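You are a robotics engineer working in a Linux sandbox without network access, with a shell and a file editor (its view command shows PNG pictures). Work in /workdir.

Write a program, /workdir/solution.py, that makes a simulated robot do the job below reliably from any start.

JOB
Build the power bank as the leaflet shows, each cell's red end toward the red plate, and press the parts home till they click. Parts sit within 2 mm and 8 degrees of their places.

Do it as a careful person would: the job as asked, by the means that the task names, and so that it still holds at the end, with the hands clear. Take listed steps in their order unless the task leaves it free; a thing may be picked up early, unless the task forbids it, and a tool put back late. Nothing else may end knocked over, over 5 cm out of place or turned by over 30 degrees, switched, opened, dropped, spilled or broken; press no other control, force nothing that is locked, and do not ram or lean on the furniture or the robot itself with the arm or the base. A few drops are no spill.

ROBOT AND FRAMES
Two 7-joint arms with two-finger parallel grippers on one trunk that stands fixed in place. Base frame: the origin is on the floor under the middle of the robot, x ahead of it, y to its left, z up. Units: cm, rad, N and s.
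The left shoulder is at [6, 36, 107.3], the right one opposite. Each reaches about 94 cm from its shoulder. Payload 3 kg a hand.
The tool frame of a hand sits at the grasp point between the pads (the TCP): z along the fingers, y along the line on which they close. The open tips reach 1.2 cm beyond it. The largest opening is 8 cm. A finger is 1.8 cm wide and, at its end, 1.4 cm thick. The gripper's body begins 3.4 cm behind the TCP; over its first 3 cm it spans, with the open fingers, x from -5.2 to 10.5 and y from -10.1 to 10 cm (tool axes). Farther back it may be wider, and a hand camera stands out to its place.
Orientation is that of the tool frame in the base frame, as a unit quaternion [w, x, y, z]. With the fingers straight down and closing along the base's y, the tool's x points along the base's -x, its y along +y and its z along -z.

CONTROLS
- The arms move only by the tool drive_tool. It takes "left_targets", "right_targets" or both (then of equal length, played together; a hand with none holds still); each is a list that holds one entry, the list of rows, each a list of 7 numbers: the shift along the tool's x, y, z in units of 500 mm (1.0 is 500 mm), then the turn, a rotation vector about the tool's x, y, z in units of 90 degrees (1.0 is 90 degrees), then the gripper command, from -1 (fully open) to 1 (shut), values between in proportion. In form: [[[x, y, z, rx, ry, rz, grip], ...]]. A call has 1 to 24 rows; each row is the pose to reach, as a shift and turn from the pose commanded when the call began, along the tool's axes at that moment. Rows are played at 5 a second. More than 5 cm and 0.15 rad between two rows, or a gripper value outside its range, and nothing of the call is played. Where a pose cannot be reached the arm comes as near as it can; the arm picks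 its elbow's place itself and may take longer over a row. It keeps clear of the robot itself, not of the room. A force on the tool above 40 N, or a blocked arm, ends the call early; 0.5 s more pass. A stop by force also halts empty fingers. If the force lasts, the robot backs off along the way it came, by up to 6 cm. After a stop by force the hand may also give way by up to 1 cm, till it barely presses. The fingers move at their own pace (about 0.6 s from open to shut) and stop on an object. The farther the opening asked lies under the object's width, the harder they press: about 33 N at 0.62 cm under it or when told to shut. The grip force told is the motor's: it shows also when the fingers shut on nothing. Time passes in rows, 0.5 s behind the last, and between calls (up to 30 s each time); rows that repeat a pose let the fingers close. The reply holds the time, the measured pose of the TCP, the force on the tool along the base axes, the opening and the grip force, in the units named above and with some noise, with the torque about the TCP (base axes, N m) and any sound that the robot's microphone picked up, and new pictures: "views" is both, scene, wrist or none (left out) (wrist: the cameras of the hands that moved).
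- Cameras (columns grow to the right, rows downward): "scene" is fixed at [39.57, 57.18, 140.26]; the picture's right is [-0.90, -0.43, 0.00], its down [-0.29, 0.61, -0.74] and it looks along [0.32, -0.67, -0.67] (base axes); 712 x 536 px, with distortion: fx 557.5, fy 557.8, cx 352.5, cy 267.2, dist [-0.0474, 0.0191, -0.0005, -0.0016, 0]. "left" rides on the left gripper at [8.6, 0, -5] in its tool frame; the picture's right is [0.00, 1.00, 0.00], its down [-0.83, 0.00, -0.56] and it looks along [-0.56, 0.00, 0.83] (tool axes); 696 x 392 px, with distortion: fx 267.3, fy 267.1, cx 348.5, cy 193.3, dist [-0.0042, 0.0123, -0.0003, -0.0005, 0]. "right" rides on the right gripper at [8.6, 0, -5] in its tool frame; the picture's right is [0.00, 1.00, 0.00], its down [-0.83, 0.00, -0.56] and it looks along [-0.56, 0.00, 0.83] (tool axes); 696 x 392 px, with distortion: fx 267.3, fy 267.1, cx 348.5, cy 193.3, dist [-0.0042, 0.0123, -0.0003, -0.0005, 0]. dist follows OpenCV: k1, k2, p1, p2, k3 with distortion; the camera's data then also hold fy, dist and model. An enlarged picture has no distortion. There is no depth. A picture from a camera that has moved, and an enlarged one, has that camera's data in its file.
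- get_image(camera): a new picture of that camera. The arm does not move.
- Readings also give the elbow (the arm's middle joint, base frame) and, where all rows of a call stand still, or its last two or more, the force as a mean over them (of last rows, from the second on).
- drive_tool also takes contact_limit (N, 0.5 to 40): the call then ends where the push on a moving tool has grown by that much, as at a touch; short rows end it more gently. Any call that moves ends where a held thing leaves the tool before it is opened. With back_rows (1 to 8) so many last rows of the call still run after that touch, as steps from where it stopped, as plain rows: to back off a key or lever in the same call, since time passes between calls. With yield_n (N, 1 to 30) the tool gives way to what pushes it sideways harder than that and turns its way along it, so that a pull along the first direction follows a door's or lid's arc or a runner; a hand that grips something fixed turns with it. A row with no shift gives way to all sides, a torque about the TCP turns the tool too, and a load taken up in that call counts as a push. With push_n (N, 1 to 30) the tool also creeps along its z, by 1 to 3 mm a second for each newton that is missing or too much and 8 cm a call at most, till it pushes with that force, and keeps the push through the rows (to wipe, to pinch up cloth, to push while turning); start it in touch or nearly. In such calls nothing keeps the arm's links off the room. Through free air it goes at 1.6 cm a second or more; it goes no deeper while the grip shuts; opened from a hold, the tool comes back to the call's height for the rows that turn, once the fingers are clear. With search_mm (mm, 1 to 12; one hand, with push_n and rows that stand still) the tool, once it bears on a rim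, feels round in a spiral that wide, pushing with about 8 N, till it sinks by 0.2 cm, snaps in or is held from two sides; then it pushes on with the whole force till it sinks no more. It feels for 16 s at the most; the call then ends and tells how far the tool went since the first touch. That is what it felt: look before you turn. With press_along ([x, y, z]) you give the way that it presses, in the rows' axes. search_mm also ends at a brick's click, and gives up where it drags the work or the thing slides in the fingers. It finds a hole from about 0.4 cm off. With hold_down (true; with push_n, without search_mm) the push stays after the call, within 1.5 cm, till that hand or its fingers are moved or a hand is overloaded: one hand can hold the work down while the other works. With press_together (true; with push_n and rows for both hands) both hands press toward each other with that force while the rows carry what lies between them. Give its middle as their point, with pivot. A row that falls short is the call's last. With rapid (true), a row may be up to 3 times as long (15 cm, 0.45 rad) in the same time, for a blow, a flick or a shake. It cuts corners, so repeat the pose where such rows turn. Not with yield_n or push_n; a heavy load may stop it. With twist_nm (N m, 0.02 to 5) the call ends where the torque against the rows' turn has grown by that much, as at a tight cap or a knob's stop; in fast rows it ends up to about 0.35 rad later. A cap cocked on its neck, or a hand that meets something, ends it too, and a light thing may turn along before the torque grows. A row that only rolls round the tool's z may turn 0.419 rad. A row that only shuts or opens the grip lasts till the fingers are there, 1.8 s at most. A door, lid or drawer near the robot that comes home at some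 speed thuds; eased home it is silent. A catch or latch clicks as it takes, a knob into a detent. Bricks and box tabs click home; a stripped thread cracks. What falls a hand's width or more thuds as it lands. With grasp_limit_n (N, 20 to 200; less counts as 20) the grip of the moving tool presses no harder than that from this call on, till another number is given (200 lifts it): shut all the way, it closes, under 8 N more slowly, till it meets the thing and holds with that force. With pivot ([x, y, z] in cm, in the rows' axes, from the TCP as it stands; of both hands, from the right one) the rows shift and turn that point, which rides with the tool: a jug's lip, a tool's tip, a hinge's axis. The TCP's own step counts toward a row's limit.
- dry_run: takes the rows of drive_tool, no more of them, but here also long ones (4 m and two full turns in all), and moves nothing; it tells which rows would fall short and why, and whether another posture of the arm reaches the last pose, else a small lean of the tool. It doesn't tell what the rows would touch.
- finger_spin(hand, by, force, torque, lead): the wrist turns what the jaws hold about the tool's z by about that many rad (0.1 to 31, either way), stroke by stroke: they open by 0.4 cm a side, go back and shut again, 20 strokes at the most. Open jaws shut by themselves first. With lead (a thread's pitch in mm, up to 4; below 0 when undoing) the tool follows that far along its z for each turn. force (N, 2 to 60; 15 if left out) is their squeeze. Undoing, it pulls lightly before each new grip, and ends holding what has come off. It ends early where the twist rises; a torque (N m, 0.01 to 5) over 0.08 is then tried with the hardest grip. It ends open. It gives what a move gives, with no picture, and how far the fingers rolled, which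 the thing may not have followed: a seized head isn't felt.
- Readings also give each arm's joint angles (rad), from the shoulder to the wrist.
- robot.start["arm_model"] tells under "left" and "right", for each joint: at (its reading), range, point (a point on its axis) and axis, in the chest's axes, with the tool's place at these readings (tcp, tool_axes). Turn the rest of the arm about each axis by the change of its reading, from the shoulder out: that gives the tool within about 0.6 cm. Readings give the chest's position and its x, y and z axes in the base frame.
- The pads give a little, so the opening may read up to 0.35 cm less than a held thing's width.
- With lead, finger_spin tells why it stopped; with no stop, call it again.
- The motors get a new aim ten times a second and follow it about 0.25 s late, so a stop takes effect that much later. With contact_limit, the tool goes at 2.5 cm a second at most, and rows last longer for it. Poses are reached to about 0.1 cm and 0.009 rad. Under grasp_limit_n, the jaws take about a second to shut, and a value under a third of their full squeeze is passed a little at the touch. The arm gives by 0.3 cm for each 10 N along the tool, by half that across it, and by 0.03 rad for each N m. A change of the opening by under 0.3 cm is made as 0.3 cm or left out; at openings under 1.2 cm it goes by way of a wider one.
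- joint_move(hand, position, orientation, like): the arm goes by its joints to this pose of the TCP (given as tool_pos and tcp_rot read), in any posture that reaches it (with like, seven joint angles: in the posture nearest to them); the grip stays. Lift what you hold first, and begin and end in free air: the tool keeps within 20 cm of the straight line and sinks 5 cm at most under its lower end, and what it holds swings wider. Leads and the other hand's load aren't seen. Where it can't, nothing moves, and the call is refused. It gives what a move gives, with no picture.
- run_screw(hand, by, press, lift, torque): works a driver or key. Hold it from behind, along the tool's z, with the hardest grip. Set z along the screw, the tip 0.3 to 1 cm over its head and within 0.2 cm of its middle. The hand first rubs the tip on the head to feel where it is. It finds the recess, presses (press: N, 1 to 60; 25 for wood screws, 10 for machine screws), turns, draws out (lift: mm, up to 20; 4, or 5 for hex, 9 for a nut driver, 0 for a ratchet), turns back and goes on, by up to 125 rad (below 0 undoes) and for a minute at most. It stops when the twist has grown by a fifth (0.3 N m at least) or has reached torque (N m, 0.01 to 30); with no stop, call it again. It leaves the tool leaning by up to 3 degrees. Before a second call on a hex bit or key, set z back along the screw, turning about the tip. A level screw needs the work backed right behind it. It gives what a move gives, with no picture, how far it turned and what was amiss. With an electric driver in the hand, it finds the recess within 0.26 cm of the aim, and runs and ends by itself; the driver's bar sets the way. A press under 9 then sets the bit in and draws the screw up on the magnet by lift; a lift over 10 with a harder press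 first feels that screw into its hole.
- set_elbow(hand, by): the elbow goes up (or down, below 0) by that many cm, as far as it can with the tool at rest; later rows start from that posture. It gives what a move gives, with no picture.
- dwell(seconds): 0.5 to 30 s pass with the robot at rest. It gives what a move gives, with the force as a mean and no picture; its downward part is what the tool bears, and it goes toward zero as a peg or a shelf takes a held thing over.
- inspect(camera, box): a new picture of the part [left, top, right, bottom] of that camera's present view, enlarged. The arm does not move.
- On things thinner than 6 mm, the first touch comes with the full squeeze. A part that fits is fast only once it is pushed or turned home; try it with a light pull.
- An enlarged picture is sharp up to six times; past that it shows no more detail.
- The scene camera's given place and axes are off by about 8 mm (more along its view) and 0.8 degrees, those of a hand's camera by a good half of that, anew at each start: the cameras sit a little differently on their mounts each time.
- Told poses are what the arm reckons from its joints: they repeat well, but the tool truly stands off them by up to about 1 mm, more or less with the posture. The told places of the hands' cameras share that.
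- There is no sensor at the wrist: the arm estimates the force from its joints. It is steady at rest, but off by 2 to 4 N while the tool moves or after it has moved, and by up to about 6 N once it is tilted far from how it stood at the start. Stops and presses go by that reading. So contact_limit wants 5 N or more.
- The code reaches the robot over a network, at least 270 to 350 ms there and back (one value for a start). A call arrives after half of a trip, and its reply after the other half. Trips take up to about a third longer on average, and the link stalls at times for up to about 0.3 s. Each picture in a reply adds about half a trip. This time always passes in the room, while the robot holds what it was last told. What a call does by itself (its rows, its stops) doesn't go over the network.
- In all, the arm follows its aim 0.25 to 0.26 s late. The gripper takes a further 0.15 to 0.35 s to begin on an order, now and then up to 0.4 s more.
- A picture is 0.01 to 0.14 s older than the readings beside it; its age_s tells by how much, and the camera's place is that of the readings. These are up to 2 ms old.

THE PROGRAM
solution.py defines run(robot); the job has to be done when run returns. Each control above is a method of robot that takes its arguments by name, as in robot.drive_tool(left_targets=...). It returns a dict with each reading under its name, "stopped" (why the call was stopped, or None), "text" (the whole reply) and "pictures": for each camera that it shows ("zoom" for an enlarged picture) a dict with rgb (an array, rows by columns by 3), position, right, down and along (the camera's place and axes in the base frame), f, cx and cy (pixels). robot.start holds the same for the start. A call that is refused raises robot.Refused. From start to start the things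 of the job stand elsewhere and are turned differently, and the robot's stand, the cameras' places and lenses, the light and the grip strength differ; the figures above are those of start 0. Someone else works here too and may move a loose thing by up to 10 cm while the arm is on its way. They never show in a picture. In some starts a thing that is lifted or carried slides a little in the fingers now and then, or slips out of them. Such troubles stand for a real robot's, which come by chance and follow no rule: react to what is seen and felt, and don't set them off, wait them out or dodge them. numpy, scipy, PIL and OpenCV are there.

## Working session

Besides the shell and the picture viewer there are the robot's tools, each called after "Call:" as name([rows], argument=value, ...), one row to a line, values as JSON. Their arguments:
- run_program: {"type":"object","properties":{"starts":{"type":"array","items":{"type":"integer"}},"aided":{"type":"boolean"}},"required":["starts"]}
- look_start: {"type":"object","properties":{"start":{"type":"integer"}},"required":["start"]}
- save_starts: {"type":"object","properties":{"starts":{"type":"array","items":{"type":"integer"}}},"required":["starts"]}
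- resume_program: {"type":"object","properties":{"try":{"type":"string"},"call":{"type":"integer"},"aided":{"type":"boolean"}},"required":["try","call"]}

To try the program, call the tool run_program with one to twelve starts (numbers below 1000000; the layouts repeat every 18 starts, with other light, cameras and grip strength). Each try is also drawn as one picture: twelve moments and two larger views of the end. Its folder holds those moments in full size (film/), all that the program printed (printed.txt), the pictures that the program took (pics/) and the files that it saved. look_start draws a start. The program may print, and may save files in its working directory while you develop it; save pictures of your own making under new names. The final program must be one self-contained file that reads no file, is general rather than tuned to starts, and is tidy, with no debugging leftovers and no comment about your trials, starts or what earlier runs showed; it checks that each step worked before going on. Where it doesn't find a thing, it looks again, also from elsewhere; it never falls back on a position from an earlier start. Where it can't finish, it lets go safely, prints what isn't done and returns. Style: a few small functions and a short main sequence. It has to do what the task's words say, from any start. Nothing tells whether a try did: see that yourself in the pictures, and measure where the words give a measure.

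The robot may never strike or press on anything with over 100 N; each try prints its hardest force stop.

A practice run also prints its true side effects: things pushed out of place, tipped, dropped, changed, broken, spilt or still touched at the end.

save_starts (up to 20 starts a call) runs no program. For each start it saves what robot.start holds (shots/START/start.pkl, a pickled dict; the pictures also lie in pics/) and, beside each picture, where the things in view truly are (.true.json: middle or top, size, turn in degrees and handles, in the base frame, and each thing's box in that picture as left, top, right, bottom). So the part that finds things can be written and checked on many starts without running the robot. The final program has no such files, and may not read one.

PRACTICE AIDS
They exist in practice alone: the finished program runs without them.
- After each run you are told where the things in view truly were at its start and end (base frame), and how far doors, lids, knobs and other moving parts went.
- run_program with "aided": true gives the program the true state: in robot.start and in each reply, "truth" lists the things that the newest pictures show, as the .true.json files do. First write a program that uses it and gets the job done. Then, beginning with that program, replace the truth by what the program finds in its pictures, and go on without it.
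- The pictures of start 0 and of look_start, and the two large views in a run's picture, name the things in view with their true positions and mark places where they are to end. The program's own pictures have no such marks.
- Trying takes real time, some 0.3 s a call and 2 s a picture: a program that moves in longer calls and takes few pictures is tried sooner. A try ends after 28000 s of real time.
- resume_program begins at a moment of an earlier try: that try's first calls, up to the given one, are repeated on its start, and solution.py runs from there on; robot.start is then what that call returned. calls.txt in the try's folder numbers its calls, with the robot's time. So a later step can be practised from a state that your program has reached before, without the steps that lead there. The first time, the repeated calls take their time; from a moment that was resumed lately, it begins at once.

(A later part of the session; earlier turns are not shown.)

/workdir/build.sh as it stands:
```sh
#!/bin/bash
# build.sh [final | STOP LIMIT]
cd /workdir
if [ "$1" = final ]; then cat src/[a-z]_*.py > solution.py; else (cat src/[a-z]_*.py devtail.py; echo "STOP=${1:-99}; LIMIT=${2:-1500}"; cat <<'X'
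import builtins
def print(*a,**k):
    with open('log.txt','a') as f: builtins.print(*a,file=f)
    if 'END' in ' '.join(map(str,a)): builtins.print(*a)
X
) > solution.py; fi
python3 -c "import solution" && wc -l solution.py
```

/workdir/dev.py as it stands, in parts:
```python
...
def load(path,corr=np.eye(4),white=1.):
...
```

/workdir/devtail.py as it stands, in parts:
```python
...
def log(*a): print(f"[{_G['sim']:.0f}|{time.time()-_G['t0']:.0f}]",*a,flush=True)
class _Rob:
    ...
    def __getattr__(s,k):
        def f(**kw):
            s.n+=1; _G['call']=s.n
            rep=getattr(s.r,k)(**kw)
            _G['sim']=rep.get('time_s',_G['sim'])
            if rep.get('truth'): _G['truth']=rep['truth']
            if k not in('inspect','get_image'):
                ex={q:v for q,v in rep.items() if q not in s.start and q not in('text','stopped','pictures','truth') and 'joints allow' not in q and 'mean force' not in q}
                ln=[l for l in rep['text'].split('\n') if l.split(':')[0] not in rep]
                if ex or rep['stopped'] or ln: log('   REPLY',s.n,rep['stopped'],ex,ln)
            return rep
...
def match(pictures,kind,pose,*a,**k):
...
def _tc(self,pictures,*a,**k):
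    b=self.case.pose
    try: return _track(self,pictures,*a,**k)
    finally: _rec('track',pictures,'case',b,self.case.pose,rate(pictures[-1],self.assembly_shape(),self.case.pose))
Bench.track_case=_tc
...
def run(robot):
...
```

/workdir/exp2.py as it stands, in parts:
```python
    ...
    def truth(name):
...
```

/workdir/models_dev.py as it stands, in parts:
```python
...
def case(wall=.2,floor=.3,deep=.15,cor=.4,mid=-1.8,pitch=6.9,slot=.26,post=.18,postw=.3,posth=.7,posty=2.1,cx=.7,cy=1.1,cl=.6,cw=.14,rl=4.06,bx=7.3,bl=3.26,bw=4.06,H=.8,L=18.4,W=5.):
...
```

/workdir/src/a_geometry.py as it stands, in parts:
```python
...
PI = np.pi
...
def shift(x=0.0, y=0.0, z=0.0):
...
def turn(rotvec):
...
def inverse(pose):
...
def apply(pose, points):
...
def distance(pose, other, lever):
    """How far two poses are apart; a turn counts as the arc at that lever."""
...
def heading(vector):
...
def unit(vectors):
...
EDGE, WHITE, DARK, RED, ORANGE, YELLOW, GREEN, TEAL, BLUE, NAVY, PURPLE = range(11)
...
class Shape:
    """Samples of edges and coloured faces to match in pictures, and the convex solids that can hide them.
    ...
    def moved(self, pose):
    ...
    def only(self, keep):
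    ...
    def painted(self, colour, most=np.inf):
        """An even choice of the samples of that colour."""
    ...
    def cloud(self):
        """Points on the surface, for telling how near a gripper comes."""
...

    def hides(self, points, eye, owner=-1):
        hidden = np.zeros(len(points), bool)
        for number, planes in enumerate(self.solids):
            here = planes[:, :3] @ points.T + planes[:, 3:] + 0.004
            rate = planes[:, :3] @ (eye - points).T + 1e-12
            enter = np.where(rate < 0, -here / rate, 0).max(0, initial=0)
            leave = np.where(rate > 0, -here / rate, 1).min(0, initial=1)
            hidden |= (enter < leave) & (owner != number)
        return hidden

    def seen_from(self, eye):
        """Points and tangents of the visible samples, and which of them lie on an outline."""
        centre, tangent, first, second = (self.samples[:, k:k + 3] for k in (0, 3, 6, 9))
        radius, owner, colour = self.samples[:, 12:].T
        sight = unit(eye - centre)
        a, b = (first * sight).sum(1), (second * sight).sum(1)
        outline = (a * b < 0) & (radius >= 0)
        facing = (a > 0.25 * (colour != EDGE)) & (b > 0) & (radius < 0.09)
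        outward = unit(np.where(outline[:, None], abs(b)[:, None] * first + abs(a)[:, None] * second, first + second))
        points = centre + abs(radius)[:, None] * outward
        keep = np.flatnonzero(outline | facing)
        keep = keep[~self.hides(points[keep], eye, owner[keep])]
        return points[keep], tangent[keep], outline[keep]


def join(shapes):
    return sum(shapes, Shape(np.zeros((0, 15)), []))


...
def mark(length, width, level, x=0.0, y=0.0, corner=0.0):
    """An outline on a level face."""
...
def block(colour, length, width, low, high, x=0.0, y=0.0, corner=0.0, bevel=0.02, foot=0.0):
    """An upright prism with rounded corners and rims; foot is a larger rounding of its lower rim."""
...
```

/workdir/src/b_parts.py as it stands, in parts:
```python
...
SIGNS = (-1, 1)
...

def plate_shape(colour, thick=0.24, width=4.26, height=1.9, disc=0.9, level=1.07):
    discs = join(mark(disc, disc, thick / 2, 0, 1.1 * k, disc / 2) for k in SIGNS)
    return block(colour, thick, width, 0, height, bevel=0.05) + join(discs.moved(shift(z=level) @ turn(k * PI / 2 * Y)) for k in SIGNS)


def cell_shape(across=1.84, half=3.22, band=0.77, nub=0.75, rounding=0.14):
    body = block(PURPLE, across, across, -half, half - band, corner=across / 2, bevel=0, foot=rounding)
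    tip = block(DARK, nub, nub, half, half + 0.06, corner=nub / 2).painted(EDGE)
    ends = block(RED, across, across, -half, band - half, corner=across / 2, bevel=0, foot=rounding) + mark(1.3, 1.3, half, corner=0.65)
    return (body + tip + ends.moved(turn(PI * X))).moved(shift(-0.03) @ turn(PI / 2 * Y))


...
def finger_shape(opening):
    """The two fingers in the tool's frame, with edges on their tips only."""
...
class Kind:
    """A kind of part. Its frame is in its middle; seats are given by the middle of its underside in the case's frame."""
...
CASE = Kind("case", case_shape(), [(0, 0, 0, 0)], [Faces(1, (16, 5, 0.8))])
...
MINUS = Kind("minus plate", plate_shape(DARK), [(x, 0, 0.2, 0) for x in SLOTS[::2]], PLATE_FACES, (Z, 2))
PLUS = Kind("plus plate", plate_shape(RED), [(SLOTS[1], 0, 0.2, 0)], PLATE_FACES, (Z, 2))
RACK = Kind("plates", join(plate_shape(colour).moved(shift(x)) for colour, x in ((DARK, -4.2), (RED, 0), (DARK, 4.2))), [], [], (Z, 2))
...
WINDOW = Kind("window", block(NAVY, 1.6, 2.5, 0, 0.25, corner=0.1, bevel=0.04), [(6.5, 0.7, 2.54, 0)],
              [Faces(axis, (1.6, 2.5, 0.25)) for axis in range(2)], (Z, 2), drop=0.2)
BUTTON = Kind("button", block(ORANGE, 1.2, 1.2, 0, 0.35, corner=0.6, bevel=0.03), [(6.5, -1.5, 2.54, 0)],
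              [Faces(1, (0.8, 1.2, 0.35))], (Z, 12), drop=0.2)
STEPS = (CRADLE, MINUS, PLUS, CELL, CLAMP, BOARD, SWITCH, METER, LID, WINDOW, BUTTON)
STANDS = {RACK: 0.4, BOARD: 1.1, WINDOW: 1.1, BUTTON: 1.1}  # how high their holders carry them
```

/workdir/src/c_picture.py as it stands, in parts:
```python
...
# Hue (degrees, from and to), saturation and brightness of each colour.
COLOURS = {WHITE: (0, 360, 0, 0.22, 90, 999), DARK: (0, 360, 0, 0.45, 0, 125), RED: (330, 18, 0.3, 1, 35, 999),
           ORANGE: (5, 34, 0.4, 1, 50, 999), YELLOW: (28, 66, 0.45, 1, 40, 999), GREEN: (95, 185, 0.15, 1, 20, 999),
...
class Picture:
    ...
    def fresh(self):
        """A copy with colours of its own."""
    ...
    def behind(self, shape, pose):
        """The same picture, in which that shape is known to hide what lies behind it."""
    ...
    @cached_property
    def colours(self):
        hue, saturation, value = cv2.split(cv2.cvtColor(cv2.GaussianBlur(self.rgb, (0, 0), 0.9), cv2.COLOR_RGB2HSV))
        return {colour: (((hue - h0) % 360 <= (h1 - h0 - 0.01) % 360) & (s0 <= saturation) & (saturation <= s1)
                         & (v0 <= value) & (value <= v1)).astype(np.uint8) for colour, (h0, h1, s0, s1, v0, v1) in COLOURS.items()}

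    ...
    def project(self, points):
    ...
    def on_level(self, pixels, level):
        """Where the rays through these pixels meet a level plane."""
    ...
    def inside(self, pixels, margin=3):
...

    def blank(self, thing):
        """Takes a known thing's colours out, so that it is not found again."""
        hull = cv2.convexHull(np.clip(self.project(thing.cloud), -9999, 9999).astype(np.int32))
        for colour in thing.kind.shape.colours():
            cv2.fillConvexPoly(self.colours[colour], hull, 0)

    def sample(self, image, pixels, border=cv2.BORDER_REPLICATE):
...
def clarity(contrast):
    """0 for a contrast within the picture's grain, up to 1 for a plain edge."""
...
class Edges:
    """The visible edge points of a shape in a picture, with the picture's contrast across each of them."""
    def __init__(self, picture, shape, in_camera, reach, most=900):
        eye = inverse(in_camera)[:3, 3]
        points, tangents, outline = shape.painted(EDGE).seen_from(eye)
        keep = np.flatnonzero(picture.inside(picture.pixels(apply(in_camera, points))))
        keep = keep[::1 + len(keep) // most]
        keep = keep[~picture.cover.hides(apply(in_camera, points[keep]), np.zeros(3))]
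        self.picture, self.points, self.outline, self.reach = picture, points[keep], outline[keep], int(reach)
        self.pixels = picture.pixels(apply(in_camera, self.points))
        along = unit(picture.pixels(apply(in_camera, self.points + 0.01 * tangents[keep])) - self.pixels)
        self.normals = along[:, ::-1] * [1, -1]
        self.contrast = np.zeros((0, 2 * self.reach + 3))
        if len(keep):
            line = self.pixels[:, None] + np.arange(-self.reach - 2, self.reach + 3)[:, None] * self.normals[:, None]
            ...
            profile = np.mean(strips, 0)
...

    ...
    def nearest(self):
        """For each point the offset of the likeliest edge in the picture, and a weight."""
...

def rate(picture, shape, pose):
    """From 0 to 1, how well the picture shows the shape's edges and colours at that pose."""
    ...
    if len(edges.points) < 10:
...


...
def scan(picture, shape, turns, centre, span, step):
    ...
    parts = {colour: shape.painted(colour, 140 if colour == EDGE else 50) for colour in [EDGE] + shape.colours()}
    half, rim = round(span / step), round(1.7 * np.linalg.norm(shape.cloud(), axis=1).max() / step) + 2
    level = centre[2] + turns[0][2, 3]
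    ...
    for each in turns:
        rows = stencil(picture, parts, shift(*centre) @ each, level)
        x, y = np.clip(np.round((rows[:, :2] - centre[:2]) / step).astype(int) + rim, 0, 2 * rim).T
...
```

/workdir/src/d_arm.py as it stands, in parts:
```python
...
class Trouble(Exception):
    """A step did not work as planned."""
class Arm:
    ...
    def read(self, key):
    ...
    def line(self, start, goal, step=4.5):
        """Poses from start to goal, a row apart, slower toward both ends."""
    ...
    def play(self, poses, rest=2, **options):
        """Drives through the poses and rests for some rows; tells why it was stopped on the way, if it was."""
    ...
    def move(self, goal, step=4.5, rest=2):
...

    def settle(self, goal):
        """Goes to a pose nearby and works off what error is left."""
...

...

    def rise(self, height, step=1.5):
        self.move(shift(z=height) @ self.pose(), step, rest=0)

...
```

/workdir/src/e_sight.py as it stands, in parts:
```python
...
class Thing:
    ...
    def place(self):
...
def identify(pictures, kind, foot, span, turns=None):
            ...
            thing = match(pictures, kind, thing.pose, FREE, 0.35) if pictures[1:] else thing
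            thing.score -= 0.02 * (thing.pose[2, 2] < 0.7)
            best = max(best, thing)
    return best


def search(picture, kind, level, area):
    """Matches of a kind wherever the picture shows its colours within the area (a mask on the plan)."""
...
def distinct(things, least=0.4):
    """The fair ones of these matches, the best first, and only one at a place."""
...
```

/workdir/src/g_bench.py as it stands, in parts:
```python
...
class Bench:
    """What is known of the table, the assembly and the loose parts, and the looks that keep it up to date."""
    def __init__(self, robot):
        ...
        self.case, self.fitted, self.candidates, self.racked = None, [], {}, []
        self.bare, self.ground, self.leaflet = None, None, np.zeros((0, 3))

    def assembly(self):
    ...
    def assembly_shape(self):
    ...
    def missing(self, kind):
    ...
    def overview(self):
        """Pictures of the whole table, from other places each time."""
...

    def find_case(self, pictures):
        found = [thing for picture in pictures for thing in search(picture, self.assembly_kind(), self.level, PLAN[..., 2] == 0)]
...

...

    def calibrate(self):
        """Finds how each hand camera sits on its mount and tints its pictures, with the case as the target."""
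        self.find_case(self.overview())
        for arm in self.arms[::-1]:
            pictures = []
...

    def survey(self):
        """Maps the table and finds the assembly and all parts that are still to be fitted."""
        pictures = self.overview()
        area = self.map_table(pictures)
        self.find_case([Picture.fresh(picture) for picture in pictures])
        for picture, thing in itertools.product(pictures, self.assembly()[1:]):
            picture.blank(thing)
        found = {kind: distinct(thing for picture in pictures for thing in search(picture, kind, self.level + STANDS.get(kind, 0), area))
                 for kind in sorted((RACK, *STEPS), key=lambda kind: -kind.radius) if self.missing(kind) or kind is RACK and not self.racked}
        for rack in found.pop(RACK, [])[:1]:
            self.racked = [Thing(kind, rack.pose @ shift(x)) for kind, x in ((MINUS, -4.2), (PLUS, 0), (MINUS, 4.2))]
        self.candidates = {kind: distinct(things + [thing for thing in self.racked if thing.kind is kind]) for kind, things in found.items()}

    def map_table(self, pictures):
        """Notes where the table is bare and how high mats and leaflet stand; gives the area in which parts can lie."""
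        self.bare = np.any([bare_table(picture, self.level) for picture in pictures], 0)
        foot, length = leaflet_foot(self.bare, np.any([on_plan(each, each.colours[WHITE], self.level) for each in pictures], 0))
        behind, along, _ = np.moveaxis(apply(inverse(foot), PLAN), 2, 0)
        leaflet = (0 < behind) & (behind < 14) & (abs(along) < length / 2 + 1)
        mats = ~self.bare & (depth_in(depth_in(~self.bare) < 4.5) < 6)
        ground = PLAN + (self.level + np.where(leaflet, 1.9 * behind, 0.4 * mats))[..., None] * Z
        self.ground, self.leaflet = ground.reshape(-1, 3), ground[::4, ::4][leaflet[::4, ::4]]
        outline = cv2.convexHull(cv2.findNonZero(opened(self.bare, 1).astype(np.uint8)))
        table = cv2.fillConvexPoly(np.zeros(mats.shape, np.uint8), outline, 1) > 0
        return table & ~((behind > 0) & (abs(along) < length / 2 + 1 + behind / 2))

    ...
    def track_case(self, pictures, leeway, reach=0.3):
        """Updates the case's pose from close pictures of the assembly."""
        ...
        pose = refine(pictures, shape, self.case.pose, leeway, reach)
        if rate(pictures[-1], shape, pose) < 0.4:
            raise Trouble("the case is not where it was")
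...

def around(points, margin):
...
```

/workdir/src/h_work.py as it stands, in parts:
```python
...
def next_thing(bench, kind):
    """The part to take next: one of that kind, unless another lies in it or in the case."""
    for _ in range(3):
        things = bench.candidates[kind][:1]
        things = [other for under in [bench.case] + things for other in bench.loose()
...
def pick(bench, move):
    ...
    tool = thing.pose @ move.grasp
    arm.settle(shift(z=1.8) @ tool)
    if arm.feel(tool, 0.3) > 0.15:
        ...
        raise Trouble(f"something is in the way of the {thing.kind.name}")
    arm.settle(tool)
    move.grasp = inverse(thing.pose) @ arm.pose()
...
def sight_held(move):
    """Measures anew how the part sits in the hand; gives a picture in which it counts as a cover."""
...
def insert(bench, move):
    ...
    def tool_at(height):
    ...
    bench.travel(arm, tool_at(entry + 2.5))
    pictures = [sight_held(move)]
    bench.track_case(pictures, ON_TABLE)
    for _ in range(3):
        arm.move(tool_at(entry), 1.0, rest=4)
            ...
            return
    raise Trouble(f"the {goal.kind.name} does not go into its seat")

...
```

View /workdir/pics/p1.png

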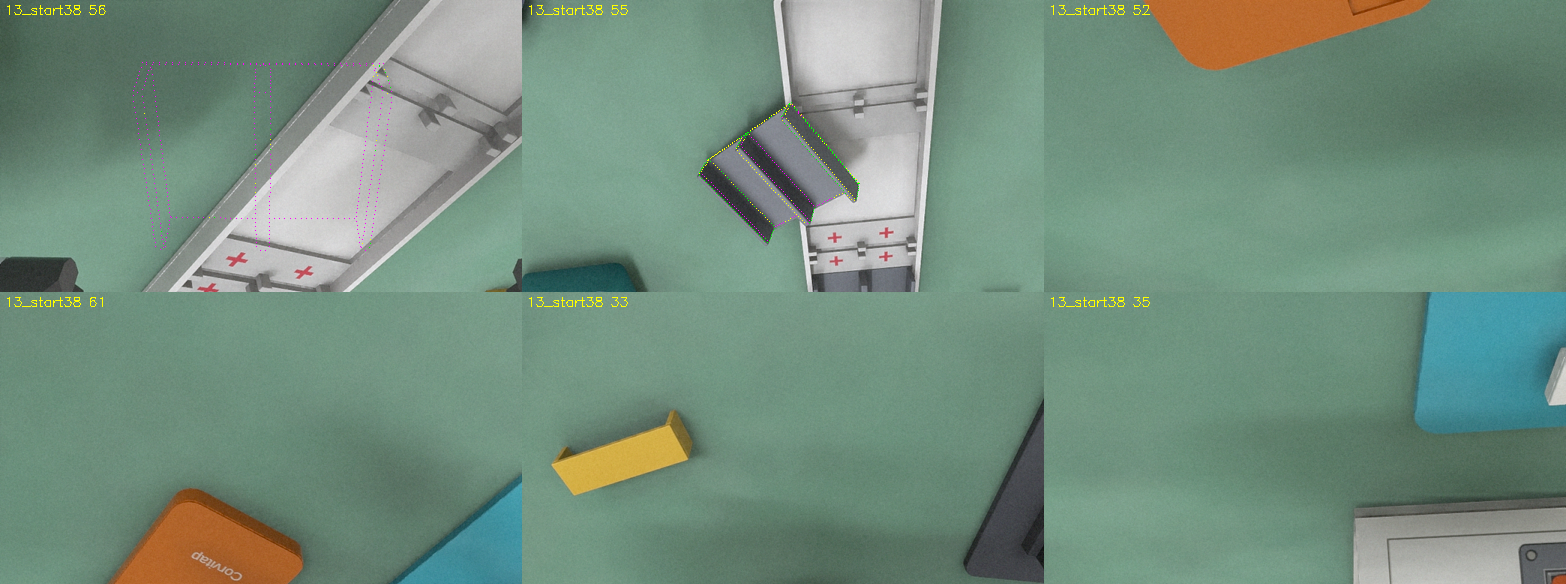

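```bash
cd /workdir && cat > ed.py <<'EOF'
import glob
def sub(f,a,b,n=1):
    f=glob.glob(f'/workdir/src/{f}_*.py')[0] if len(f)==1 else f
    s=open(f).read(); assert a in s,(f,a); open(f,'w').write(s.replace(a,b,n))
def between(f,a,b,new):
    f=glob.glob(f'/workdir/src/{f}_*.py')[0] if len(f)==1 else f
    s=open(f).read(); i=s.index(a); j=s.index(b,i) if b else len(s); open(f,'w').write(s[:i]+new+s[j:])
EOF
python3 - <<'EOF'
from ed import *
between('a','    def hides(','def join','''    def hides(self, points, eye, owner=-1):
        """Which points lie behind a solid other than their own."""
        if not self.solids or not len(points):
            return np.zeros(len(points), bool)
        planes, firsts = np.vstack(self.solids), np.cumsum([0] + [len(each) for each in self.solids[:-1]])
        rate = ((eye - points) @ planes[:, :3].T + 1e-12).astype(np.float32)
        crossing = -(points @ planes[:, :3].T + planes[:, 3] + 0.004).astype(np.float32) / rate
        enter = np.maximum.reduceat(crossing * (rate < 0), firsts, 1).clip(0)
        leave = np.minimum.reduceat(np.where(rate > 0, crossing, 1), firsts, 1).clip(max=1)
        return ((enter < leave) & (np.reshape(owner, (-1, 1)) != np.arange(len(firsts)))).any(1)

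    def seen_from(self, eye):
        """Points, tangents and colours of the visible samples, and which of them lie on an outline."""
        centre, tangent, first, second = (self.samples[:, k:k + 3] for k in (0, 3, 6, 9))
        radius, owner, colour = self.samples[:, 12:].T
        sight = unit(eye - centre)
        a, b = (first * sight).sum(1), (second * sight).sum(1)
        outline = (a * b < 0) & (radius >= 0)
        facing = (a > 0.25 * (colour != EDGE)) & (b > 0) & (radius < 0.09)
        outward = unit(np.where(outline[:, None], abs(b)[:, None] * first + abs(a)[:, None] * second, first + second))
        points = centre + abs(radius)[:, None] * outward
        keep = np.flatnonzero(outline | facing)
        keep = keep[~self.hides(points[keep], eye, owner[keep])]
        return points[keep], tangent[keep], colour[keep], outline[keep]


''')
sub('c','points, tangents, outline = shape.painted','points, tangents, _, outline = shape.painted')
between('c','def rate(','    half, rim =','''def edge_support(picture, shape, pose):
    """From 0 to 1, how well the picture shows the shape's edges at that pose."""
    edges = Edges(picture, shape, inverse(picture.pose) @ pose, 2, most=400)
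    offsets, weight = edges.nearest()
    support = (weight > 0) * clarity(edges.contrast[:, 2:5].max(1)) ** 0.5 * np.exp(-(offsets / 1.8) ** 2)
    return np.average(support, weights=1 + edges.outline) if len(support) > 10 else 0.0


def rate(picture, shape, pose):
    """From 0 to 1, how well the picture shows the shape's edges and colours at that pose."""
    points, _, colours, _ = shape.thinned(0, 150).seen_from(apply(inverse(pose), picture.pose[:3, 3]))
    pixels, shown, shares, weights = picture.project(apply(pose, points)), picture.shows(apply(pose, points)), [0.5], [1e-6]
    for colour in np.unique(colours[shown]):
        shares.append(picture.sample(picture.colours[colour], pixels[shown & (colours == colour)]).mean())
        weights.append(np.sqrt((shown & (colours == colour)).sum()))
    return edge_support(picture, shape, pose) * np.average(shares, weights=weights)


def stencil(picture, shape, pose, level):
    """Where on the level the shape's visible samples appear, in which layer each is looked up, and its weight."""
    points, tangents, colours, _ = shape.seen_from(apply(inverse(pose), picture.pose[:3, 3]))
    pixels, edge = picture.project(apply(pose, points)), colours == EDGE
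    way = np.round(heading((picture.project(apply(pose, points + 0.01 * tangents)) - pixels).T) * 8 / PI + 4) % 8
    weights = (colours == colours[:, None]).sum(1) ** -0.5
    weights *= np.where(edge, 0.6 / weights[edge].sum(initial=1e-9), 0.4 / weights[~edge].sum(initial=1e-9))
    return np.c_[picture.on_level(pixels, level)[:, :2], np.where(edge, way, 7 + colours), weights]


def scan(picture, shape, turns, centre, span, step):
    """Lays the shape, in each of these turns, on every place of a square; gives the best places as (score, pose)."""
    shape = shape.thinned(140, 50)
''')
sub('c','stencil(picture, parts, shift','stencil(picture, shape, shift')
sub('c','''    def blank(self''','''    def shows(self, points):
        local = apply(inverse(self.pose), points)
        return self.inside(self.pixels(local)) & ~self.cover.hides(local, np.zeros(3))

    def blank(self''')
sub('a','''    def colours(self):''','''    def thinned(self, edges, spots):
        """At most so many samples of edges, and so many of each colour."""
        chosen = [self.painted(colour, spots if colour else edges).samples for colour in [EDGE] + self.colours()]
        return Shape(np.vstack(chosen), self.solids)

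    def colours(self):''')
sub('c','DARK: (0, 360, 0, 0.45, 0, 125)','DARK: (0, 360, 0, 0.4, 0, 150)')
sub('c','WHITE: (0, 360, 0, 0.22, 90, 999)','WHITE: (0, 360, 0, 0.2, 85, 999)')
sub('e','''            thing.score -= 0.02 * (thing.pose[2, 2] < 0.7)
''','''            in_view = np.mean([picture.shows(thing.cloud[::5]) for picture in pictures])
            thing.score = thing.score * min(0.1 + in_view, 1) ** 2 - 0.02 * (thing.pose[2, 2] < 0.7)
''')
between('b','def plate_shape','def cell_shape','''def plate_shape(colour, thick=0.24, width=4.26, height=1.9, disc=0.9, level=1.07):
    body = block(colour, thick, width, 0, height, bevel=0.05)
    _, y, z = body.samples[:, :3].T
    body = body.only((body.samples[:, 14] == EDGE) | (z > 0.65) & (np.hypot(abs(y) - 1.1, z - level) > 0.55))
    discs = join(mark(disc, disc, thick / 2, 0, 1.1 * k, disc / 2) for k in SIGNS)
    return body + join(discs.moved(shift(z=level) @ turn(k * PI / 2 * Y)) for k in SIGNS)


''')
between('g','    def find_case','    def calibrate','''    def find_case(self, pictures, area):
        """Finds the case with what is fitted so far: where it was, else near there, else anywhere."""
        kind = Kind("assembly", self.assembly_shape(), [], [])
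        rise, found = shift(z=(kind.size[2] - CASE.size[2]) / 2), []
        if self.case:
            pictures = sorted(pictures, key=lambda picture: -picture.shows(around(self.case.cloud, 8)).mean())[:2]
            area = area & (np.linalg.norm((PLAN - self.case.place)[..., :2], axis=2) < 12)
            found = distinct([match([picture], kind, self.case.pose @ rise, LEVEL) for picture in pictures], 0.55)
        found = found or distinct(thing for picture in pictures for thing in search(picture.fresh(), kind, self.level, area))
        if not found:
            raise Trouble("the case was not found")
        pose = shift(*found[0].place[:2], self.level + CASE.size[2] / 2) @ turn(heading(found[0].pose[:3, 0]) * Z)
        self.case = Thing(CASE, pose, found[0].score)

''')
sub('g','''        self.find_case(self.overview())
''','''        pictures, self.case = self.overview(), None
        self.find_case(pictures, self.map_table(pictures))
''')
between('g','    def survey','    def map_table','''    def survey(self):
        """Maps the table and finds the assembly and all parts that are still to be fitted."""
        pictures = self.overview()
        area = self.map_table(pictures)
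        self.find_case(pictures, area)
        for picture, thing in itertools.product(pictures, self.assembly()[1:]):
            picture.blank(thing)
        for rack in [] if self.racked else self.find(RACK, pictures, area)[:1]:
            self.racked = [Thing(kind, rack.pose @ shift(x)) for kind, x in ((MINUS, -4.2), (PLUS, 0), (MINUS, 4.2))]
        kinds = sorted(filter(self.missing, STEPS), key=lambda kind: -kind.radius)
        self.candidates = {kind: self.find(kind, pictures, area) for kind in kinds}

    def find(self, kind, pictures, area):
        """Candidates for a kind of part, the likeliest first; on the mats and the case only if too few lie elsewhere."""
        found = [thing for thing in self.racked if thing.kind is kind]
        hard = self.mats | (abs(apply(inverse(self.case.pose), PLAN))[..., :2] < CASE.size[:2] / 2 + 0.5).all(2)
        for part, handicap in ((area & ~hard, 0), (area & hard, 0.1)):
            if len(distinct(found, 0.75)) < max(self.missing(kind), 1):
                more = [thing for picture in pictures for thing in search(picture, kind, self.level + STANDS.get(kind, 0), part)]
                found += [Thing(kind, thing.pose, thing.score - handicap) for thing in more]
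        return distinct(found, 0.35)

''')
sub('g','''        mats = ~self.bare &''','''        self.mats = ~self.bare &''')
sub('g','0.4 * mats','0.4 * self.mats'); sub('g','np.zeros(mats.shape','np.zeros(behind.shape')
sub('g','return table & ~((behind','return table & ~self.bare & ~((behind')
sub('g','self.bare, self.ground, self.leaflet = None, None, np.zeros((0, 3))','self.bare, self.mats, self.ground, self.leaflet = None, None, None, np.zeros((0, 3))')
sub('g','if rate(pictures[-1], shape, pose) < 0.4:','if edge_support(pictures[-1], shape, pose) < 0.4:')
sub('devtail.py','self.case.pose,rate(pictures','self.case.pose,edge_support(pictures')
sub('devtail.py',"log('   REPLY',s.n,rep['stopped'],ex,ln)","log('   REPLY',s.n,str(rep['stopped'])[:80],ex,ln)")
sub('devtail.py',"and 'mean force' not in q}","and 'mean force' not in q and 'stopped' not in q}")
sub('devtail.py',"if ex or rep['stopped'] or ln:","if ex or (rep['stopped'] and 'as was asked' not in rep['stopped']) or ln:")
EOF
cat > t_sur.py <<'EOF'
from dev import *
import time,pickle,sys
from multiprocessing import Pool
R=sorted(glob.glob('runs/01[12]_start*')); cal=pickle.load(open('cal.pkl','rb'))
NAMES={'cradle':'cell cradle','cell':'lithium cell','clamp':'cell clamp','board':'control board','switch':'switch block','meter':'charge meter','lid':'power bank lid','case':'power bank case'}
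def fake(r):
    b=Bench.__new__(Bench); b.case,b.fitted,b.candidates,b.racked=None,[],{},[]; b.level=74
    def pics(c): return [p.behind(finger_shape(8),p.tool) for a in('left','right') for k in(0,1) for p in [load(f'{r}/{a}_s{k}.png',*cal[r,a][:2*c])]]
    P=pics(0); b.find_case(P,b.map_table(P)); b.s0=b.case.score; b.e0=np.linalg.norm((b.case.place-cal[r,'left'][2][:3,3])[:2])
    b.case=Thing(CASE,cal[r,'left'][2]); b.level=b.case.place[2]-.4; b.overview=lambda:pics(1); b.survey(); del b.overview; return b
def one(r):
    tr=json.load(open(r+'/truth.json')); t0=time.time(); b=fake(r); o=[]
    for k,v in b.candidates.items():
        c=[t['centre'] for t in tr if t['name']==NAMES.get(k.name,k.name)]; n=b.missing(k)
        bad=len(v)<n or c and max(np.linalg.norm(np.array(c)-t.place,axis=1).min() for t in v[:n])>1
        o.append(f"{k.name[:4]} {v[n-1].score*100 if len(v)>=n else 0:.0f}/{v[n].score*100 if len(v)>n else 0:.0f}{'!!' if bad else ''}")
    print(r[-2:],f'{time.time()-t0:.0f}s case {b.s0:.2f} {b.e0:.1f} {b.case.score:.2f}',*o,f'wb {np.linalg.norm(b.candidates[WINDOW][0].place-b.candidates[BUTTON][0].place):.1f} L{np.ptp(b.leaflet[:,1]):.0f}' if b.candidates[WINDOW] else 'NOWIN',flush=True)
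    return r,dict(vars(b),candidates={k.name:[(t.pose,t.score) for t in v] for k,v in b.candidates.items()},racked=[],case=b.case.pose)
if __name__=='__main__':
    if sys.argv[1:]==['prof']:
        import cProfile,pstats; cProfile.run('one(R[0])','prof'); pstats.Stats('prof').sort_stats('tottime').print_stats(10); sys.exit()
    sel=[r for r in R if not sys.argv[1:] or r[-2:] in sys.argv[1:]]
    with Pool(2) as p: out=dict(p.map(one,sel,1))
    if not sys.argv[1:]: pickle.dump(out,open('benches.pkl','wb'))
EOF
python3 t_sur.py prof | cut -c1-200 | grep -v "^$"; python3 t_sur.py | sort
```

```text
38 15s case 0.70 0.4 0.72 lid 80/0 cell 80/0 crad 84/45 boar 88/41 clam 92/0 minu 100/0 plus 100/0 mete 87/62 wind 63/0 swit 71/0 butt 81/55 wb 5.4 L45
Mon Jan  4 01:41:37 2027    prof
         4652093 function calls (4651933 primitive calls) in 14.679 seconds
   Ordered by: internal time
   List reduced from 390 to 10 due to restriction <10>
   ncalls  tottime  percall  cumtime  percall filename:lineno(function)
   150885    1.375    0.000    1.375    0.000 {method 'reduce' of 'numpy.ufunc' objects}
      152    1.216    0.008    7.205    0.047 <string>:210(scan)
    36150    0.842    0.000    0.842    0.000 <string>:71(pixels)
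    14292    0.825    0.000    2.143    0.000 <string>:118(hides)
    28584    0.780    0.000    0.780    0.000 {method 'reduceat' of 'numpy.ufunc' objects}
    11789    0.770    0.000    0.770    0.000 {remap}
    11992    0.708    0.000    2.992    0.000 <string>:129(seen_from)
        8    0.642    0.080    0.726    0.091 <string>:51(colours)
    20718    0.346    0.000    1.060    0.000 <string>:75(project)
38 13s case 0.70 0.4 0.72 lid 80/0 cell 80/0 crad 84/45 boar 88/41 clam 92/0 minu 100/0 plus 100/0 mete 87/62 wind 63/0 swit 71/0 butt 81/55 wb 5.4 L45
39 15s case 0.70 0.5 0.74 lid 76/0 cell 82/0 crad 84/55 boar 90/0 clam 91/0 minu 100/0 plus 100/0 mete 81/55 wind 72/0 swit 58/0 butt 86/51 wb 5.6 L44
40 15s case 0.69 0.7 0.75 lid 87/0 cell 75/0 crad 85/51 boar 88/48 clam 90/0 minu 100/0 plus 100/0 mete 86/75 wind 82/0 swit 77/0 butt 84/42 wb 5.6 L45
41 14s case 0.74 0.5 0.73 lid 87/0 cell 79/0 crad 91/55 boar 85/53 clam 92/0 minu 100/0 plus 100/0 mete 93/48 wind 65/0 swit 75/0 butt 86/44 wb 5.1 L45
42 13s case 0.77 0.1 0.70 lid 88/44 cell 81/0 crad 85/46 boar 84/42 clam 85/0 minu 100/0 plus 100/0 mete 92/55 wind 58/0 swit 89/0 butt 84/56 wb 5.6 L46
43 14s case 0.63 0.7 0.76 lid 89/0 cell 79/0 crad 90/55 boar 76/56 clam 80/0 minu 100/0 plus 100/0 mete 95/0 wind 69/0 swit 71/0 butt 84/50 wb 5.6 L46
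44 17s case 0.71 0.8 0.81 lid 89/0 cell 78/0 crad 79/50 boar 71/57 clam 88/0 minu 100/0 plus 100/0 mete 87/58 wind 77/0 swit 67/0 butt 83/55 wb 5.6 L46
45 17s case 0.77 0.6 0.77 lid 85/0 cell 91/0 crad 95/47 boar 70/42 clam 86/0 minu 100/0 plus 100/0 mete 85/55 wind 74/0 swit 83/0 butt 78/0 wb 5.6 L44
46 12s case 0.65 1.6 0.81 lid 87/0 cell 75/0 crad 92/47 boar 85/43 clam 87/0 minu 100/0 plus 100/0 mete 86/45 wind 68/0 swit 84/0 butt 88/46 wb 5.7 L44
47 13s case 0.70 0.4 0.70 lid 89/0 cell 82/0 crad 88/59 boar 85/40 clam 87/0 minu 100/0 plus 100/0 mete 95/53 wind 72/0 swit 46/0 butt 78/76 wb 5.7 L46
48 18s case 0.74 0.3 0.80 lid 89/35 cell 84/0 crad 90/42 boar 86/40 clam 93/0 minu 100/0 plus 100/0 mete 74/72!! wind 59/0 swit 79/0 butt 74/43 wb 5.6 L44
49 13s case 0.77 0.4 0.78 lid 86/0 cell 74/0 crad 90/56 boar 87/40 clam 88/0 minu 100/0 plus 100/0 mete 86/54 wind 71/0 swit 83/0 butt 82/53 wb 5.6 L45
50 19s case 0.77 0.6 0.79 lid 88/0 cell 85/0 crad 87/47 boar 70/51 clam 89/0 minu 100/0 plus 100/0 mete 92/72 wind 59/0 swit 65/0 butt 89/61 wb 5.6 L45
51 17s case 0.74 0.8 0.75 lid 82/0 cell 83/0 crad 88/51 boar 87/56 clam 88/0 minu 100/0 plus 100/0 mete 83/70 wind 54/0 swit 80/0 butt 87/0 wb 5.6 L44
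52 15s case 0.62 0.1 0.62 lid 70/0 cell 88/0 crad 83/48 boar 80/60 clam 88/0 minu 100/0 plus 100/0 mete 87/59 wind 71/0 swit 82/0 butt 85/62 wb 5.6 L44
53 13s case 0.75 0.5 0.74 lid 89/0 cell 87/0 crad 89/40 boar 77/47 clam 84/0 minu 100/0 plus 100/0 mete 87/76 wind 60/0 swit 81/0 butt 79/54 wb 5.8 L45
54 20s case 0.61 0.5 0.77 lid 77/0 cell 89/0 crad 91/47 boar 78/57 clam 90/0 minu 100/0 plus 100/0 mete 70/67!! wind 67/0 swit 91/0 butt 84/67 wb 5.6 L45
55 14s case 0.71 0.2 0.70 lid 86/0 cell 76/0 crad 89/55 boar 90/44 clam 82/0 minu 100/0 plus 100/0 mete 87/51 wind 67/0 swit 78/0 butt 79/0 wb 5.6 L45
```

```bash
cd /workdir && python3 - <<'EOF'
from ed import *
between('d','    def settle','    def rise','''    def settle(self, goal, tolerance=0.05):
        """Goes to a pose nearby and works off what error is left."""
        for _ in range(3):
            if distance(self.pose(), goal, 4) > tolerance:
                self.move(goal, 1.0)

    def feel(self, goal, step=0.2):
        """Goes slowly toward the goal till the tool touches something; gives how far above the goal it ends."""
        self.play(self.line(self.pose(), goal, step), contact_limit=6)
        return self.pose()[2, 3] - goal[2, 3]

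    def wiggle(self, radius):
        """Rubs lightly round a small spiral, so that a part on the rim of its seat slips in."""
        spiral = [(radius * np.sin(angle / 4), angle) for angle in np.linspace(0, 4 * PI, 17)[1:]]
        self.play([shift(r * np.cos(angle), r * np.sin(angle), -0.15) @ self.pose() for r, angle in spiral] + [self.pose()])

''')
between('h','    for _ in range(3):\n        arm.move(tool_at(entry)','    raise Trouble(f"the {goal.kind.name} does not go','''    for attempt in range(4):
        arm.move(tool_at(entry), 1.0, rest=4)
        bench.track_case([sight_held(move)], ON_TABLE, 0.15)
        arm.settle(tool_at(entry))
        if arm.feel(tool_at(move.drop)) > 0.12:
            arm.wiggle(0.1 + 0.03 * attempt)
            if arm.feel(tool_at(move.drop)) > 0.12:
                continue
        return arm.settle(tool_at(move.drop), 0.04 if move.drop else 1)
''')
sub('h','''    pictures = [sight_held(move)]
    bench.track_case(pictures, ON_TABLE)
''','''    bench.track_case([sight_held(move)], ON_TABLE)
''')
sub('h','arm.settle(shift(z=1.8) @ tool)','arm.move(shift(z=1.8) @ tool, rest=3)')
sub('h','arm.settle(tool)','arm.settle(tool, 0.09)')
EOF
./build.sh 99 1100
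```

```text
1431 solution.py
```

Call:
run_program(starts=[40,41], aided=true)

```text
start 40: the program ran to its end; ended at 757 s after 360 calls; force stops 0; side effects: none; picture: runs/015_start40/film.png
truly, at the start (base frame, cm): power bank case middle [56.2, 4.3, 75.3], turned 3.0 degrees; minus plate middle [57.3, 22.3, 76.3], turned -86.0 degrees; plus plate middle [57.7, 18.1, 76.3], turned -86.0 degrees; minus plate middle [58.0, 13.9, 76.3], turned -86.0 degrees; cell cradle middle [52.7, -7.2, 75.5], turned -114.0 degrees; lithium cell middle [31.3, 20.1, 76.1], turned 43.0 degrees; lithium cell middle [54.8, 32.5, 75.8], turned 94.0 degrees; cell cradle middle [43.7, -12.4, 75.5], turned -61.0 degrees; lithium cell middle [36.5, 12.6, 76.2], turned 3.0 degrees; lithium cell middle [52.0, 23.4, 76.2], turned -73.0 degrees; control board middle [48.4, -21.3, 76.6], turned -83.0 degrees; cell clamp middle [39.9, -5.1, 75.5], turned -24.0 degrees; cell clamp middle [59.6, -6.5, 75.5], turned 43.0 degrees; charge meter middle [64.6, -7.1, 75.6], turned 97.0 degrees; switch block middle [43.4, 3.7, 75.4], turned 84.0 degrees; power bank lid middle [36.8, -19.3, 75.8], turned -83.0 degrees
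truly, at the end (base frame, cm): power bank case middle [56.5, 4.3, 75.3], turned 3.0 degrees; minus plate middle [57.4, 20.7, 75.5], turned -61.0 degrees; plus plate middle [57.6, 18.2, 76.3], turned -86.0 degrees; minus plate middle [47.9, 3.8, 76.1], turned -177.0 degrees; cell cradle middle [51.3, 4.0, 75.7], turned -177.0 degrees; lithium cell middle [31.3, 20.1, 76.1], turned 43.0 degrees; lithium cell middle [54.8, 32.5, 75.8], turned 94.0 degrees; cell cradle middle [58.1, 4.4, 75.7], turned 3.0 degrees; lithium cell middle [36.5, 12.6, 76.3], turned 3.0 degrees; lithium cell middle [51.9, 23.5, 76.2], turned -73.0 degrees; control board middle [48.4, -21.3, 76.6], turned -83.0 degrees; cell clamp middle [39.9, -5.1, 75.5], turned -24.0 degrees; cell clamp middle [59.6, -6.5, 75.5], turned 43.0 degrees; charge meter middle [64.6, -7.1, 75.6], turned 97.0 degrees; switch block middle [43.4, 3.7, 75.4], turned 84.0 degrees; power bank lid middle [36.8, -19.3, 75.8], turned -83.0 degrees
[757|493] END fitted 3

start 41: the program ran to its end; ended at 1667 s after 804 calls; force stops 1, the hardest at 40 N; side effects: none; picture: runs/015_start41/film.png
truly, at the start (base frame, cm): power bank case middle [62.3, 3.0, 73.8], turned -86.0 degrees; minus plate middle [68.0, 26.9, 74.8], turned -87.0 degrees; plus plate middle [68.2, 22.7, 74.8], turned -87.0 degrees; minus plate middle [68.5, 18.5, 74.8], turned -87.0 degrees; cell cradle middle [52.3, 3.4, 73.9], turned -35.0 degrees; lithium cell middle [72.6, 11.9, 74.3], turned 49.0 degrees; lithium cell middle [55.1, 17.2, 74.7], turned -32.0 degrees; cell cradle middle [54.7, -6.2, 73.9], turned -32.0 degrees; lithium cell middle [66.2, 37.1, 74.3], turned -53.0 degrees; lithium cell middle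 [48.4, 28.0, 74.7], turned 109.0 degrees; control board middle [60.5, -14.2, 75.1], turned -83.0 degrees; cell clamp middle [75.2, -4.7, 74.0], turned 105.0 degrees; cell clamp middle [69.7, 3.4, 74.0], turned 49.0 degrees; charge meter middle [59.9, -8.5, 74.1], turned 78.0 degrees; switch block middle [76.1, 3.1, 73.9], turned -79.0 degrees; power bank lid middle [46.4, -16.0, 74.3], turned -87.0 degrees
truly, at the end (base frame, cm): power bank case middle [62.7, 3.4, 73.8], turned -85.0 degrees; minus plate middle [63.2, -1.6, 74.6], turned -85.0 degrees; plus plate middle [62.5, 5.2, 74.6], turned -85.0 degrees; minus plate middle [61.8, 12.1, 74.6], turned -84.0 degrees; cell cradle middle [62.8, 1.8, 74.1], turned -85.0 degrees; lithium cell middle [63.3, 8.7, 74.7], turned -84.0 degrees; lithium cell middle [63.9, 2.0, 74.7], turned 95.0 degrees; cell cradle middle [62.2, 8.6, 74.1], turned -84.0 degrees; lithium cell middle [61.8, 1.8, 74.7], turned 95.0 degrees; lithium cell middle [61.1, 8.5, 74.7], turned -84.0 degrees; control board middle [63.3, -3.8, 74.2], turned -84.0 degrees; cell clamp middle [62.2, 8.6, 75.2], turned 94.0 degrees; cell clamp middle [62.8, 1.8, 75.2], turned 94.0 degrees; charge meter middle [59.9, -8.5, 74.1], turned 78.0 degrees; switch block middle [76.1, 3.1, 73.9], turned -79.0 degrees; power bank lid middle [46.4, -16.0, 74.3], turned -87.0 degrees
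[1667|1037] END fitted 12
```

```bash
cd /workdir && sed -n '/PART minus plate 3/,$p' runs/015_start40/log.txt | grep -v "SURVEY\|PART" | head -14 | cut -c1-170; echo; sed -n '/PART cell 5/,$p' runs/015_start41/log.txt | grep -v "track\|sight_held\|  pick \|feel pick\|SURVEY" | sed 's/true_err.*//; s/ r=\[[^]]*\] F=/ F=/; s/^\[[0-9|]*\] *//; s/goal=.*//;s/  */ /g' | cut -c1-150 | head -90
```

```text
[361|220]   examine(1.00) up=[0.02 0.   1.  ] minus plate p[42, 43] s=0.69 dw=[-0.02  0.11  0.11] r=[ 0.2 -1.9 -0.1] true_err=[-0.01 -0.04 -0.03]
[361|221]   plan minus plate at [57.29 22.36 76.27] left cost=10.4 w=4.26 g=[0.3  0.   1.35] pitch=[ 1. -0.] drop=0.0 goal=[61.35  4.7  76.08] up=1.00 (1.3s)
[369|224]   pick minus plate p[44] s=0.50 dw=[0.04 0.01 0.01] r=[ 0.  -0.   0.1] true_err=[ 0.03 -0.02 -0.03]
[374|226]   feel pick #180 from [ 0.02 -0.01  1.76] end [ 0.01 -0.06  0.01] r=[-0.2  0.3  0. ] F=[-1.7 -0.7  1.1] gap=4.88
[385|234]   sight_held minus plate p[45] s=0.84 dw=[0.01 0.01 0.  ] r=[-0.   0.8 -0.2] true_err=[-0.06 -0.01 -0.01]
[385|234]   track case p[45] s=0.72 dw=[-0.03 -0.02  0.  ] r=[-0.  -0.  -0.3] true_err=[-0.02 -0.    0.02]
[389|237]   sight_held minus plate p[46] s=0.49 dw=[-0.2   0.05 -0.02] r=[-0.2 -2.7  0.2] true_err=[-0.26  0.03  0.23]
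[389|237]   track case p[46] s=0.70 dw=[-0.02  0.02  0.  ] r=[-0. -0.  0.] true_err=[-0.04  0.01  0.02]
[395|241]   feel insert #190 from [ 0.01 -0.01  0.84] end [ 0.02 -0.02  0.84] r=[ 0.1 -0.1 -0.3] F=[-1.3  0.1  1.3] gap=4.18
[401|246]   feel insert #192 from [ 0.05 -0.    0.84] end [ 0.04 -0.02  0.83] r=[-0.  -0.1  0.2] F=[-1.   0.1  0.5] gap=4.18
[404|249]   sight_held minus plate p[47] s=0.69 dw=[ 0.01 -0.02 -0.01] r=[ 0.2  4.  -0.1] true_err=[-0.26  0.04  0.17]
[404|249]   track case p[47] s=0.69 dw=[ 0.1  -0.05  0.01] r=[-0.  -0.   0.1] true_err=[-0.04  0.06  0.03]
[412|254]   feel insert #198 from [-0.03 -0.07  0.81] end [ 0.01 -0.09  0.8 ] r=[-0.  -0.2  0.2] F=[-1.2 -0.2  0.4] gap=4.18
[418|260]   feel insert #200 from [-0.08 -0.03  0.81] end [ 0.03 -0.07  0.81] r=[-0.  -0.2  0.2] F=[-1.2 -0.8  0.6] gap=4.18

PART cell 5 call 351
REPLY 352 None {'stops so far': '1, the hardest at 40 N'} []
REPLY 354 None {'stops so far': '1, the hardest at 40 N'} []
examine(0.94) up=[-0.02 -0. 1. ] cell p[81, 82] s=0.82 dw=[ 0.06 -0.05 0.18] r=[-0.1 0.9 -0.2] 
plan cell at [48.39 27.96 74.67] left cost=5.9 w=6.5 g=[-0. -0. 1.45] pitch=[-0. 0.] drop=0.8 
REPLY 356 None {'stops so far': '1, the hardest at 40 N'} []
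REPLY 358 None {'stops so far': '1, the hardest at 40 N'} []
REPLY 359 None {'stops so far': '1, the hardest at 40 N'} []
REPLY 360 None {'stops so far': '1, the hardest at 40 N'} []
REPLY 361 None {'stops so far': '1, the hardest at 40 N'} []
REPLY 362 None {'stops so far': '1, the hardest at 40 N'} []
REPLY 363 None {'stops so far': '1, the hardest at 40 N'} []
REPLY 365 None {'stops so far': '1, the hardest at 40 N'} []
REPLY 367 None {'stops so far': '1, the hardest at 40 N'} []
REPLY 368 None {'stops so far': '1, the hardest at 40 N'} []
REPLY 369 None {'stops so far': '1, the hardest at 40 N'} []
REPLY 370 None {'stops so far': '1, the hardest at 40 N'} []
feel insert #370 from [0.07 0.04 1.22] end [-0.02 0.02 0.07] F=[ 0.1 -0.1 1.1] gap=6.4
REPLY 371 None {'stops so far': '1, the hardest at 40 N'} []
REPLY 372 None {'stops so far': '1, the hardest at 40 N'} []
REPLY 373 None {'stops so far': '1, the hardest at 40 N'} []
REPLY 374 None {'stops so far': '1, the hardest at 40 N'} []
REPLY 375 None {'stops so far': '1, the hardest at 40 N'} []
REPLY 376 None {'stops so far': '1, the hardest at 40 N'} []
REPLY 377 None {'stops so far': '1, the hardest at 40 N'} []
REPLY 379 None {'stops so far': '1, the hardest at 40 N'} []
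seated cell p[86, 87] s=0.89 dw=[-0.02 -0.07 -0.05] r=[ 0.6 0.2 -0.1] 
REPLY 381 None {'stops so far': '1, the hardest at 40 N'} []
REPLY 382 stopped in row 8 (left hand): the force on the tool changed by as much as was as {'stops so far': '1, the hardest at 40 N'} []
feel press_home #382 from [-0.01 0.05 1.52] end [-0.05 -0.04 0.54] F=[-0.7 -1.2 2.1] gap=0.0
REPLY 383 None {'stops so far': '1, the hardest at 40 N'} []
REPLY 384 None {'stops so far': '1, the hardest at 40 N'} []
REPLY 385 None {'stops so far': '1, the hardest at 40 N'} []
REPLY 386 None {'stops so far': '1, the hardest at 40 N'} []
REPLY 387 None {'stops so far': '1, the hardest at 40 N'} []
press #387 -> 31.3 moved [ 0.01 0. -0.03]
REPLY 388 None {'stops so far': '1, the hardest at 40 N'} []
REPLY 389 None {'stops so far': '1, the hardest at 40 N'} []
REPLY 391 None {'stops so far': '1, the hardest at 40 N'} []
seated cell p[88, 89] s=0.84 dw=[-0.04 -0.05 -0.04] r=[0.2 0.1 0.2] 
PART cell 6 call 392
REPLY 393 None {'stops so far': '1, the hardest at 40 N'} []
REPLY 395 None {'stops so far': '1, the hardest at 40 N'} []
examine(0.87) up=[0. 0.01 1. ] cell p[90, 91] s=0.79 dw=[ 0.13 0.08 -0.03] r=[ 0.3 -0.6 0.3] 
plan cell at [72.61 11.82 74.18] left cost=5.8 w=6.5 g=[-0. -0. 1.45] pitch=[0. 0.] drop=0.8 
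REPLY 397 None {'stops so far': '1, the hardest at 40 N'} []
REPLY 399 None {'stops so far': '1, the hardest at 40 N'} []
REPLY 400 None {'stops so far': '1, the hardest at 40 N'} []
REPLY 401 None {'stops so far': '1, the hardest at 40 N'} []
REPLY 402 None {'stops so far': '1, the hardest at 40 N'} []
REPLY 403 None {'stops so far': '1, the hardest at 40 N'} []
REPLY 404 None {'stops so far': '1, the hardest at 40 N'} []
REPLY 406 None {'stops so far': '1, the hardest at 40 N'} []
REPLY 408 None {'stops so far': '1, the hardest at 40 N'} []
REPLY 409 None {'stops so far': '1, the hardest at 40 N'} []
REPLY 410 None {'stops so far': '1, the hardest at 40 N'} []
feel insert #410 from [ 0.03 -0.01 1.17] end [-0.03 0.04 0.07] F=[0.4 0.4 1.1] gap=6.4
REPLY 411 None {'stops so far': '1, the hardest at 40 N'} []
REPLY 412 None {'stops so far': '1, the hardest at 40 N'} []
REPLY 413 None {'stops so far': '1, the hardest at 40 N'} []
REPLY 414 None {'stops so far': '1, the hardest at 40 N'} []
REPLY 415 None {'stops so far': '1, the hardest at 40 N'} []
REPLY 416 None {'stops so far': '1, the hardest at 40 N'} []
REPLY 417 None {'stops so far': '1, the hardest at 40 N'} []
REPLY 419 None {'stops so far': '1, the hardest at 40 N'} []
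seated cell p[95, 96] s=0.75 dw=[ 0.02 -0.03 -0.03] r=[ 0. -0.2 -0. ] 
REPLY 421 None {'stops so far': '1, the hardest at 40 N'} []
REPLY 422 stopped in row 9 (left hand): the force on the tool changed by as much as was as {'stops so far': '1, the hardest at 40 N'} []
feel press_home #422 from [-0. 0.08 1.54] end [0.08 0.01 0.47] F=[-0.7 -0.6 0.5] gap=0.0
REPLY 423 None {'stops so far': '1, the hardest at 40 N'} []
REPLY 424 None {'stops so far': '1, the hardest at 40 N'} []
REPLY 425 None {'stops so far': '1, the hardest at 40 N'} []
REPLY 426 None {'stops so far': '1, the hardest at 40 N'} []
REPLY 427 None {'stops so far': '1, the hardest at 40 N'} []
press #427 -> 29.0 moved [-0.04 0. 0. ]
REPLY 428 None {'stops so far': '1, the hardest at 40 N'} []
REPLY 429 None {'stops so far': '1, the hardest at 40 N'} []
REPLY 431 None {'stops so far': '1, the hardest at 40 N'} []
seated cell p[97, 98] s=0.84 dw=[ 0.05 -0.06 -0.08] r=[ 1. 0.1 -0.1] 
PART cell 7 call 432
REPLY 433 None {'stops so far': '1, the hardest at 40 N'} []
REPLY 435 None {'stops so far': '1, the hardest at 40 N'} []
examine(0.87) up=[-0.01 0. 1. ] cell p[99, 100] s=0.84 dw=[ 0.13 -0.01 -0.02] r=[0.1 0.3 0.2] 
plan cell at [66.2 37.1 74.25] left cost=6.3 w=6.5 g=[-0. -0. 1.45] pitch=[-0. 0.] drop=0.9 
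REPLY 437 None {'stops so far': '1, the hardest at 40 N'} []
REPLY 439 None {'stops so far': '1, the hardest at 40 N'} []
REPLY 440 None {'stops so far': '1, the hardest at 40 N'} []
REPLY 441 None {'stops so far': '1, the hardest at 40 N'} []
REPLY 442 None {'stops so far': '1, the hardest at 40 N'} []
REPLY 443 None {'stops so far': '1, the hardest at 40 N'} []
```

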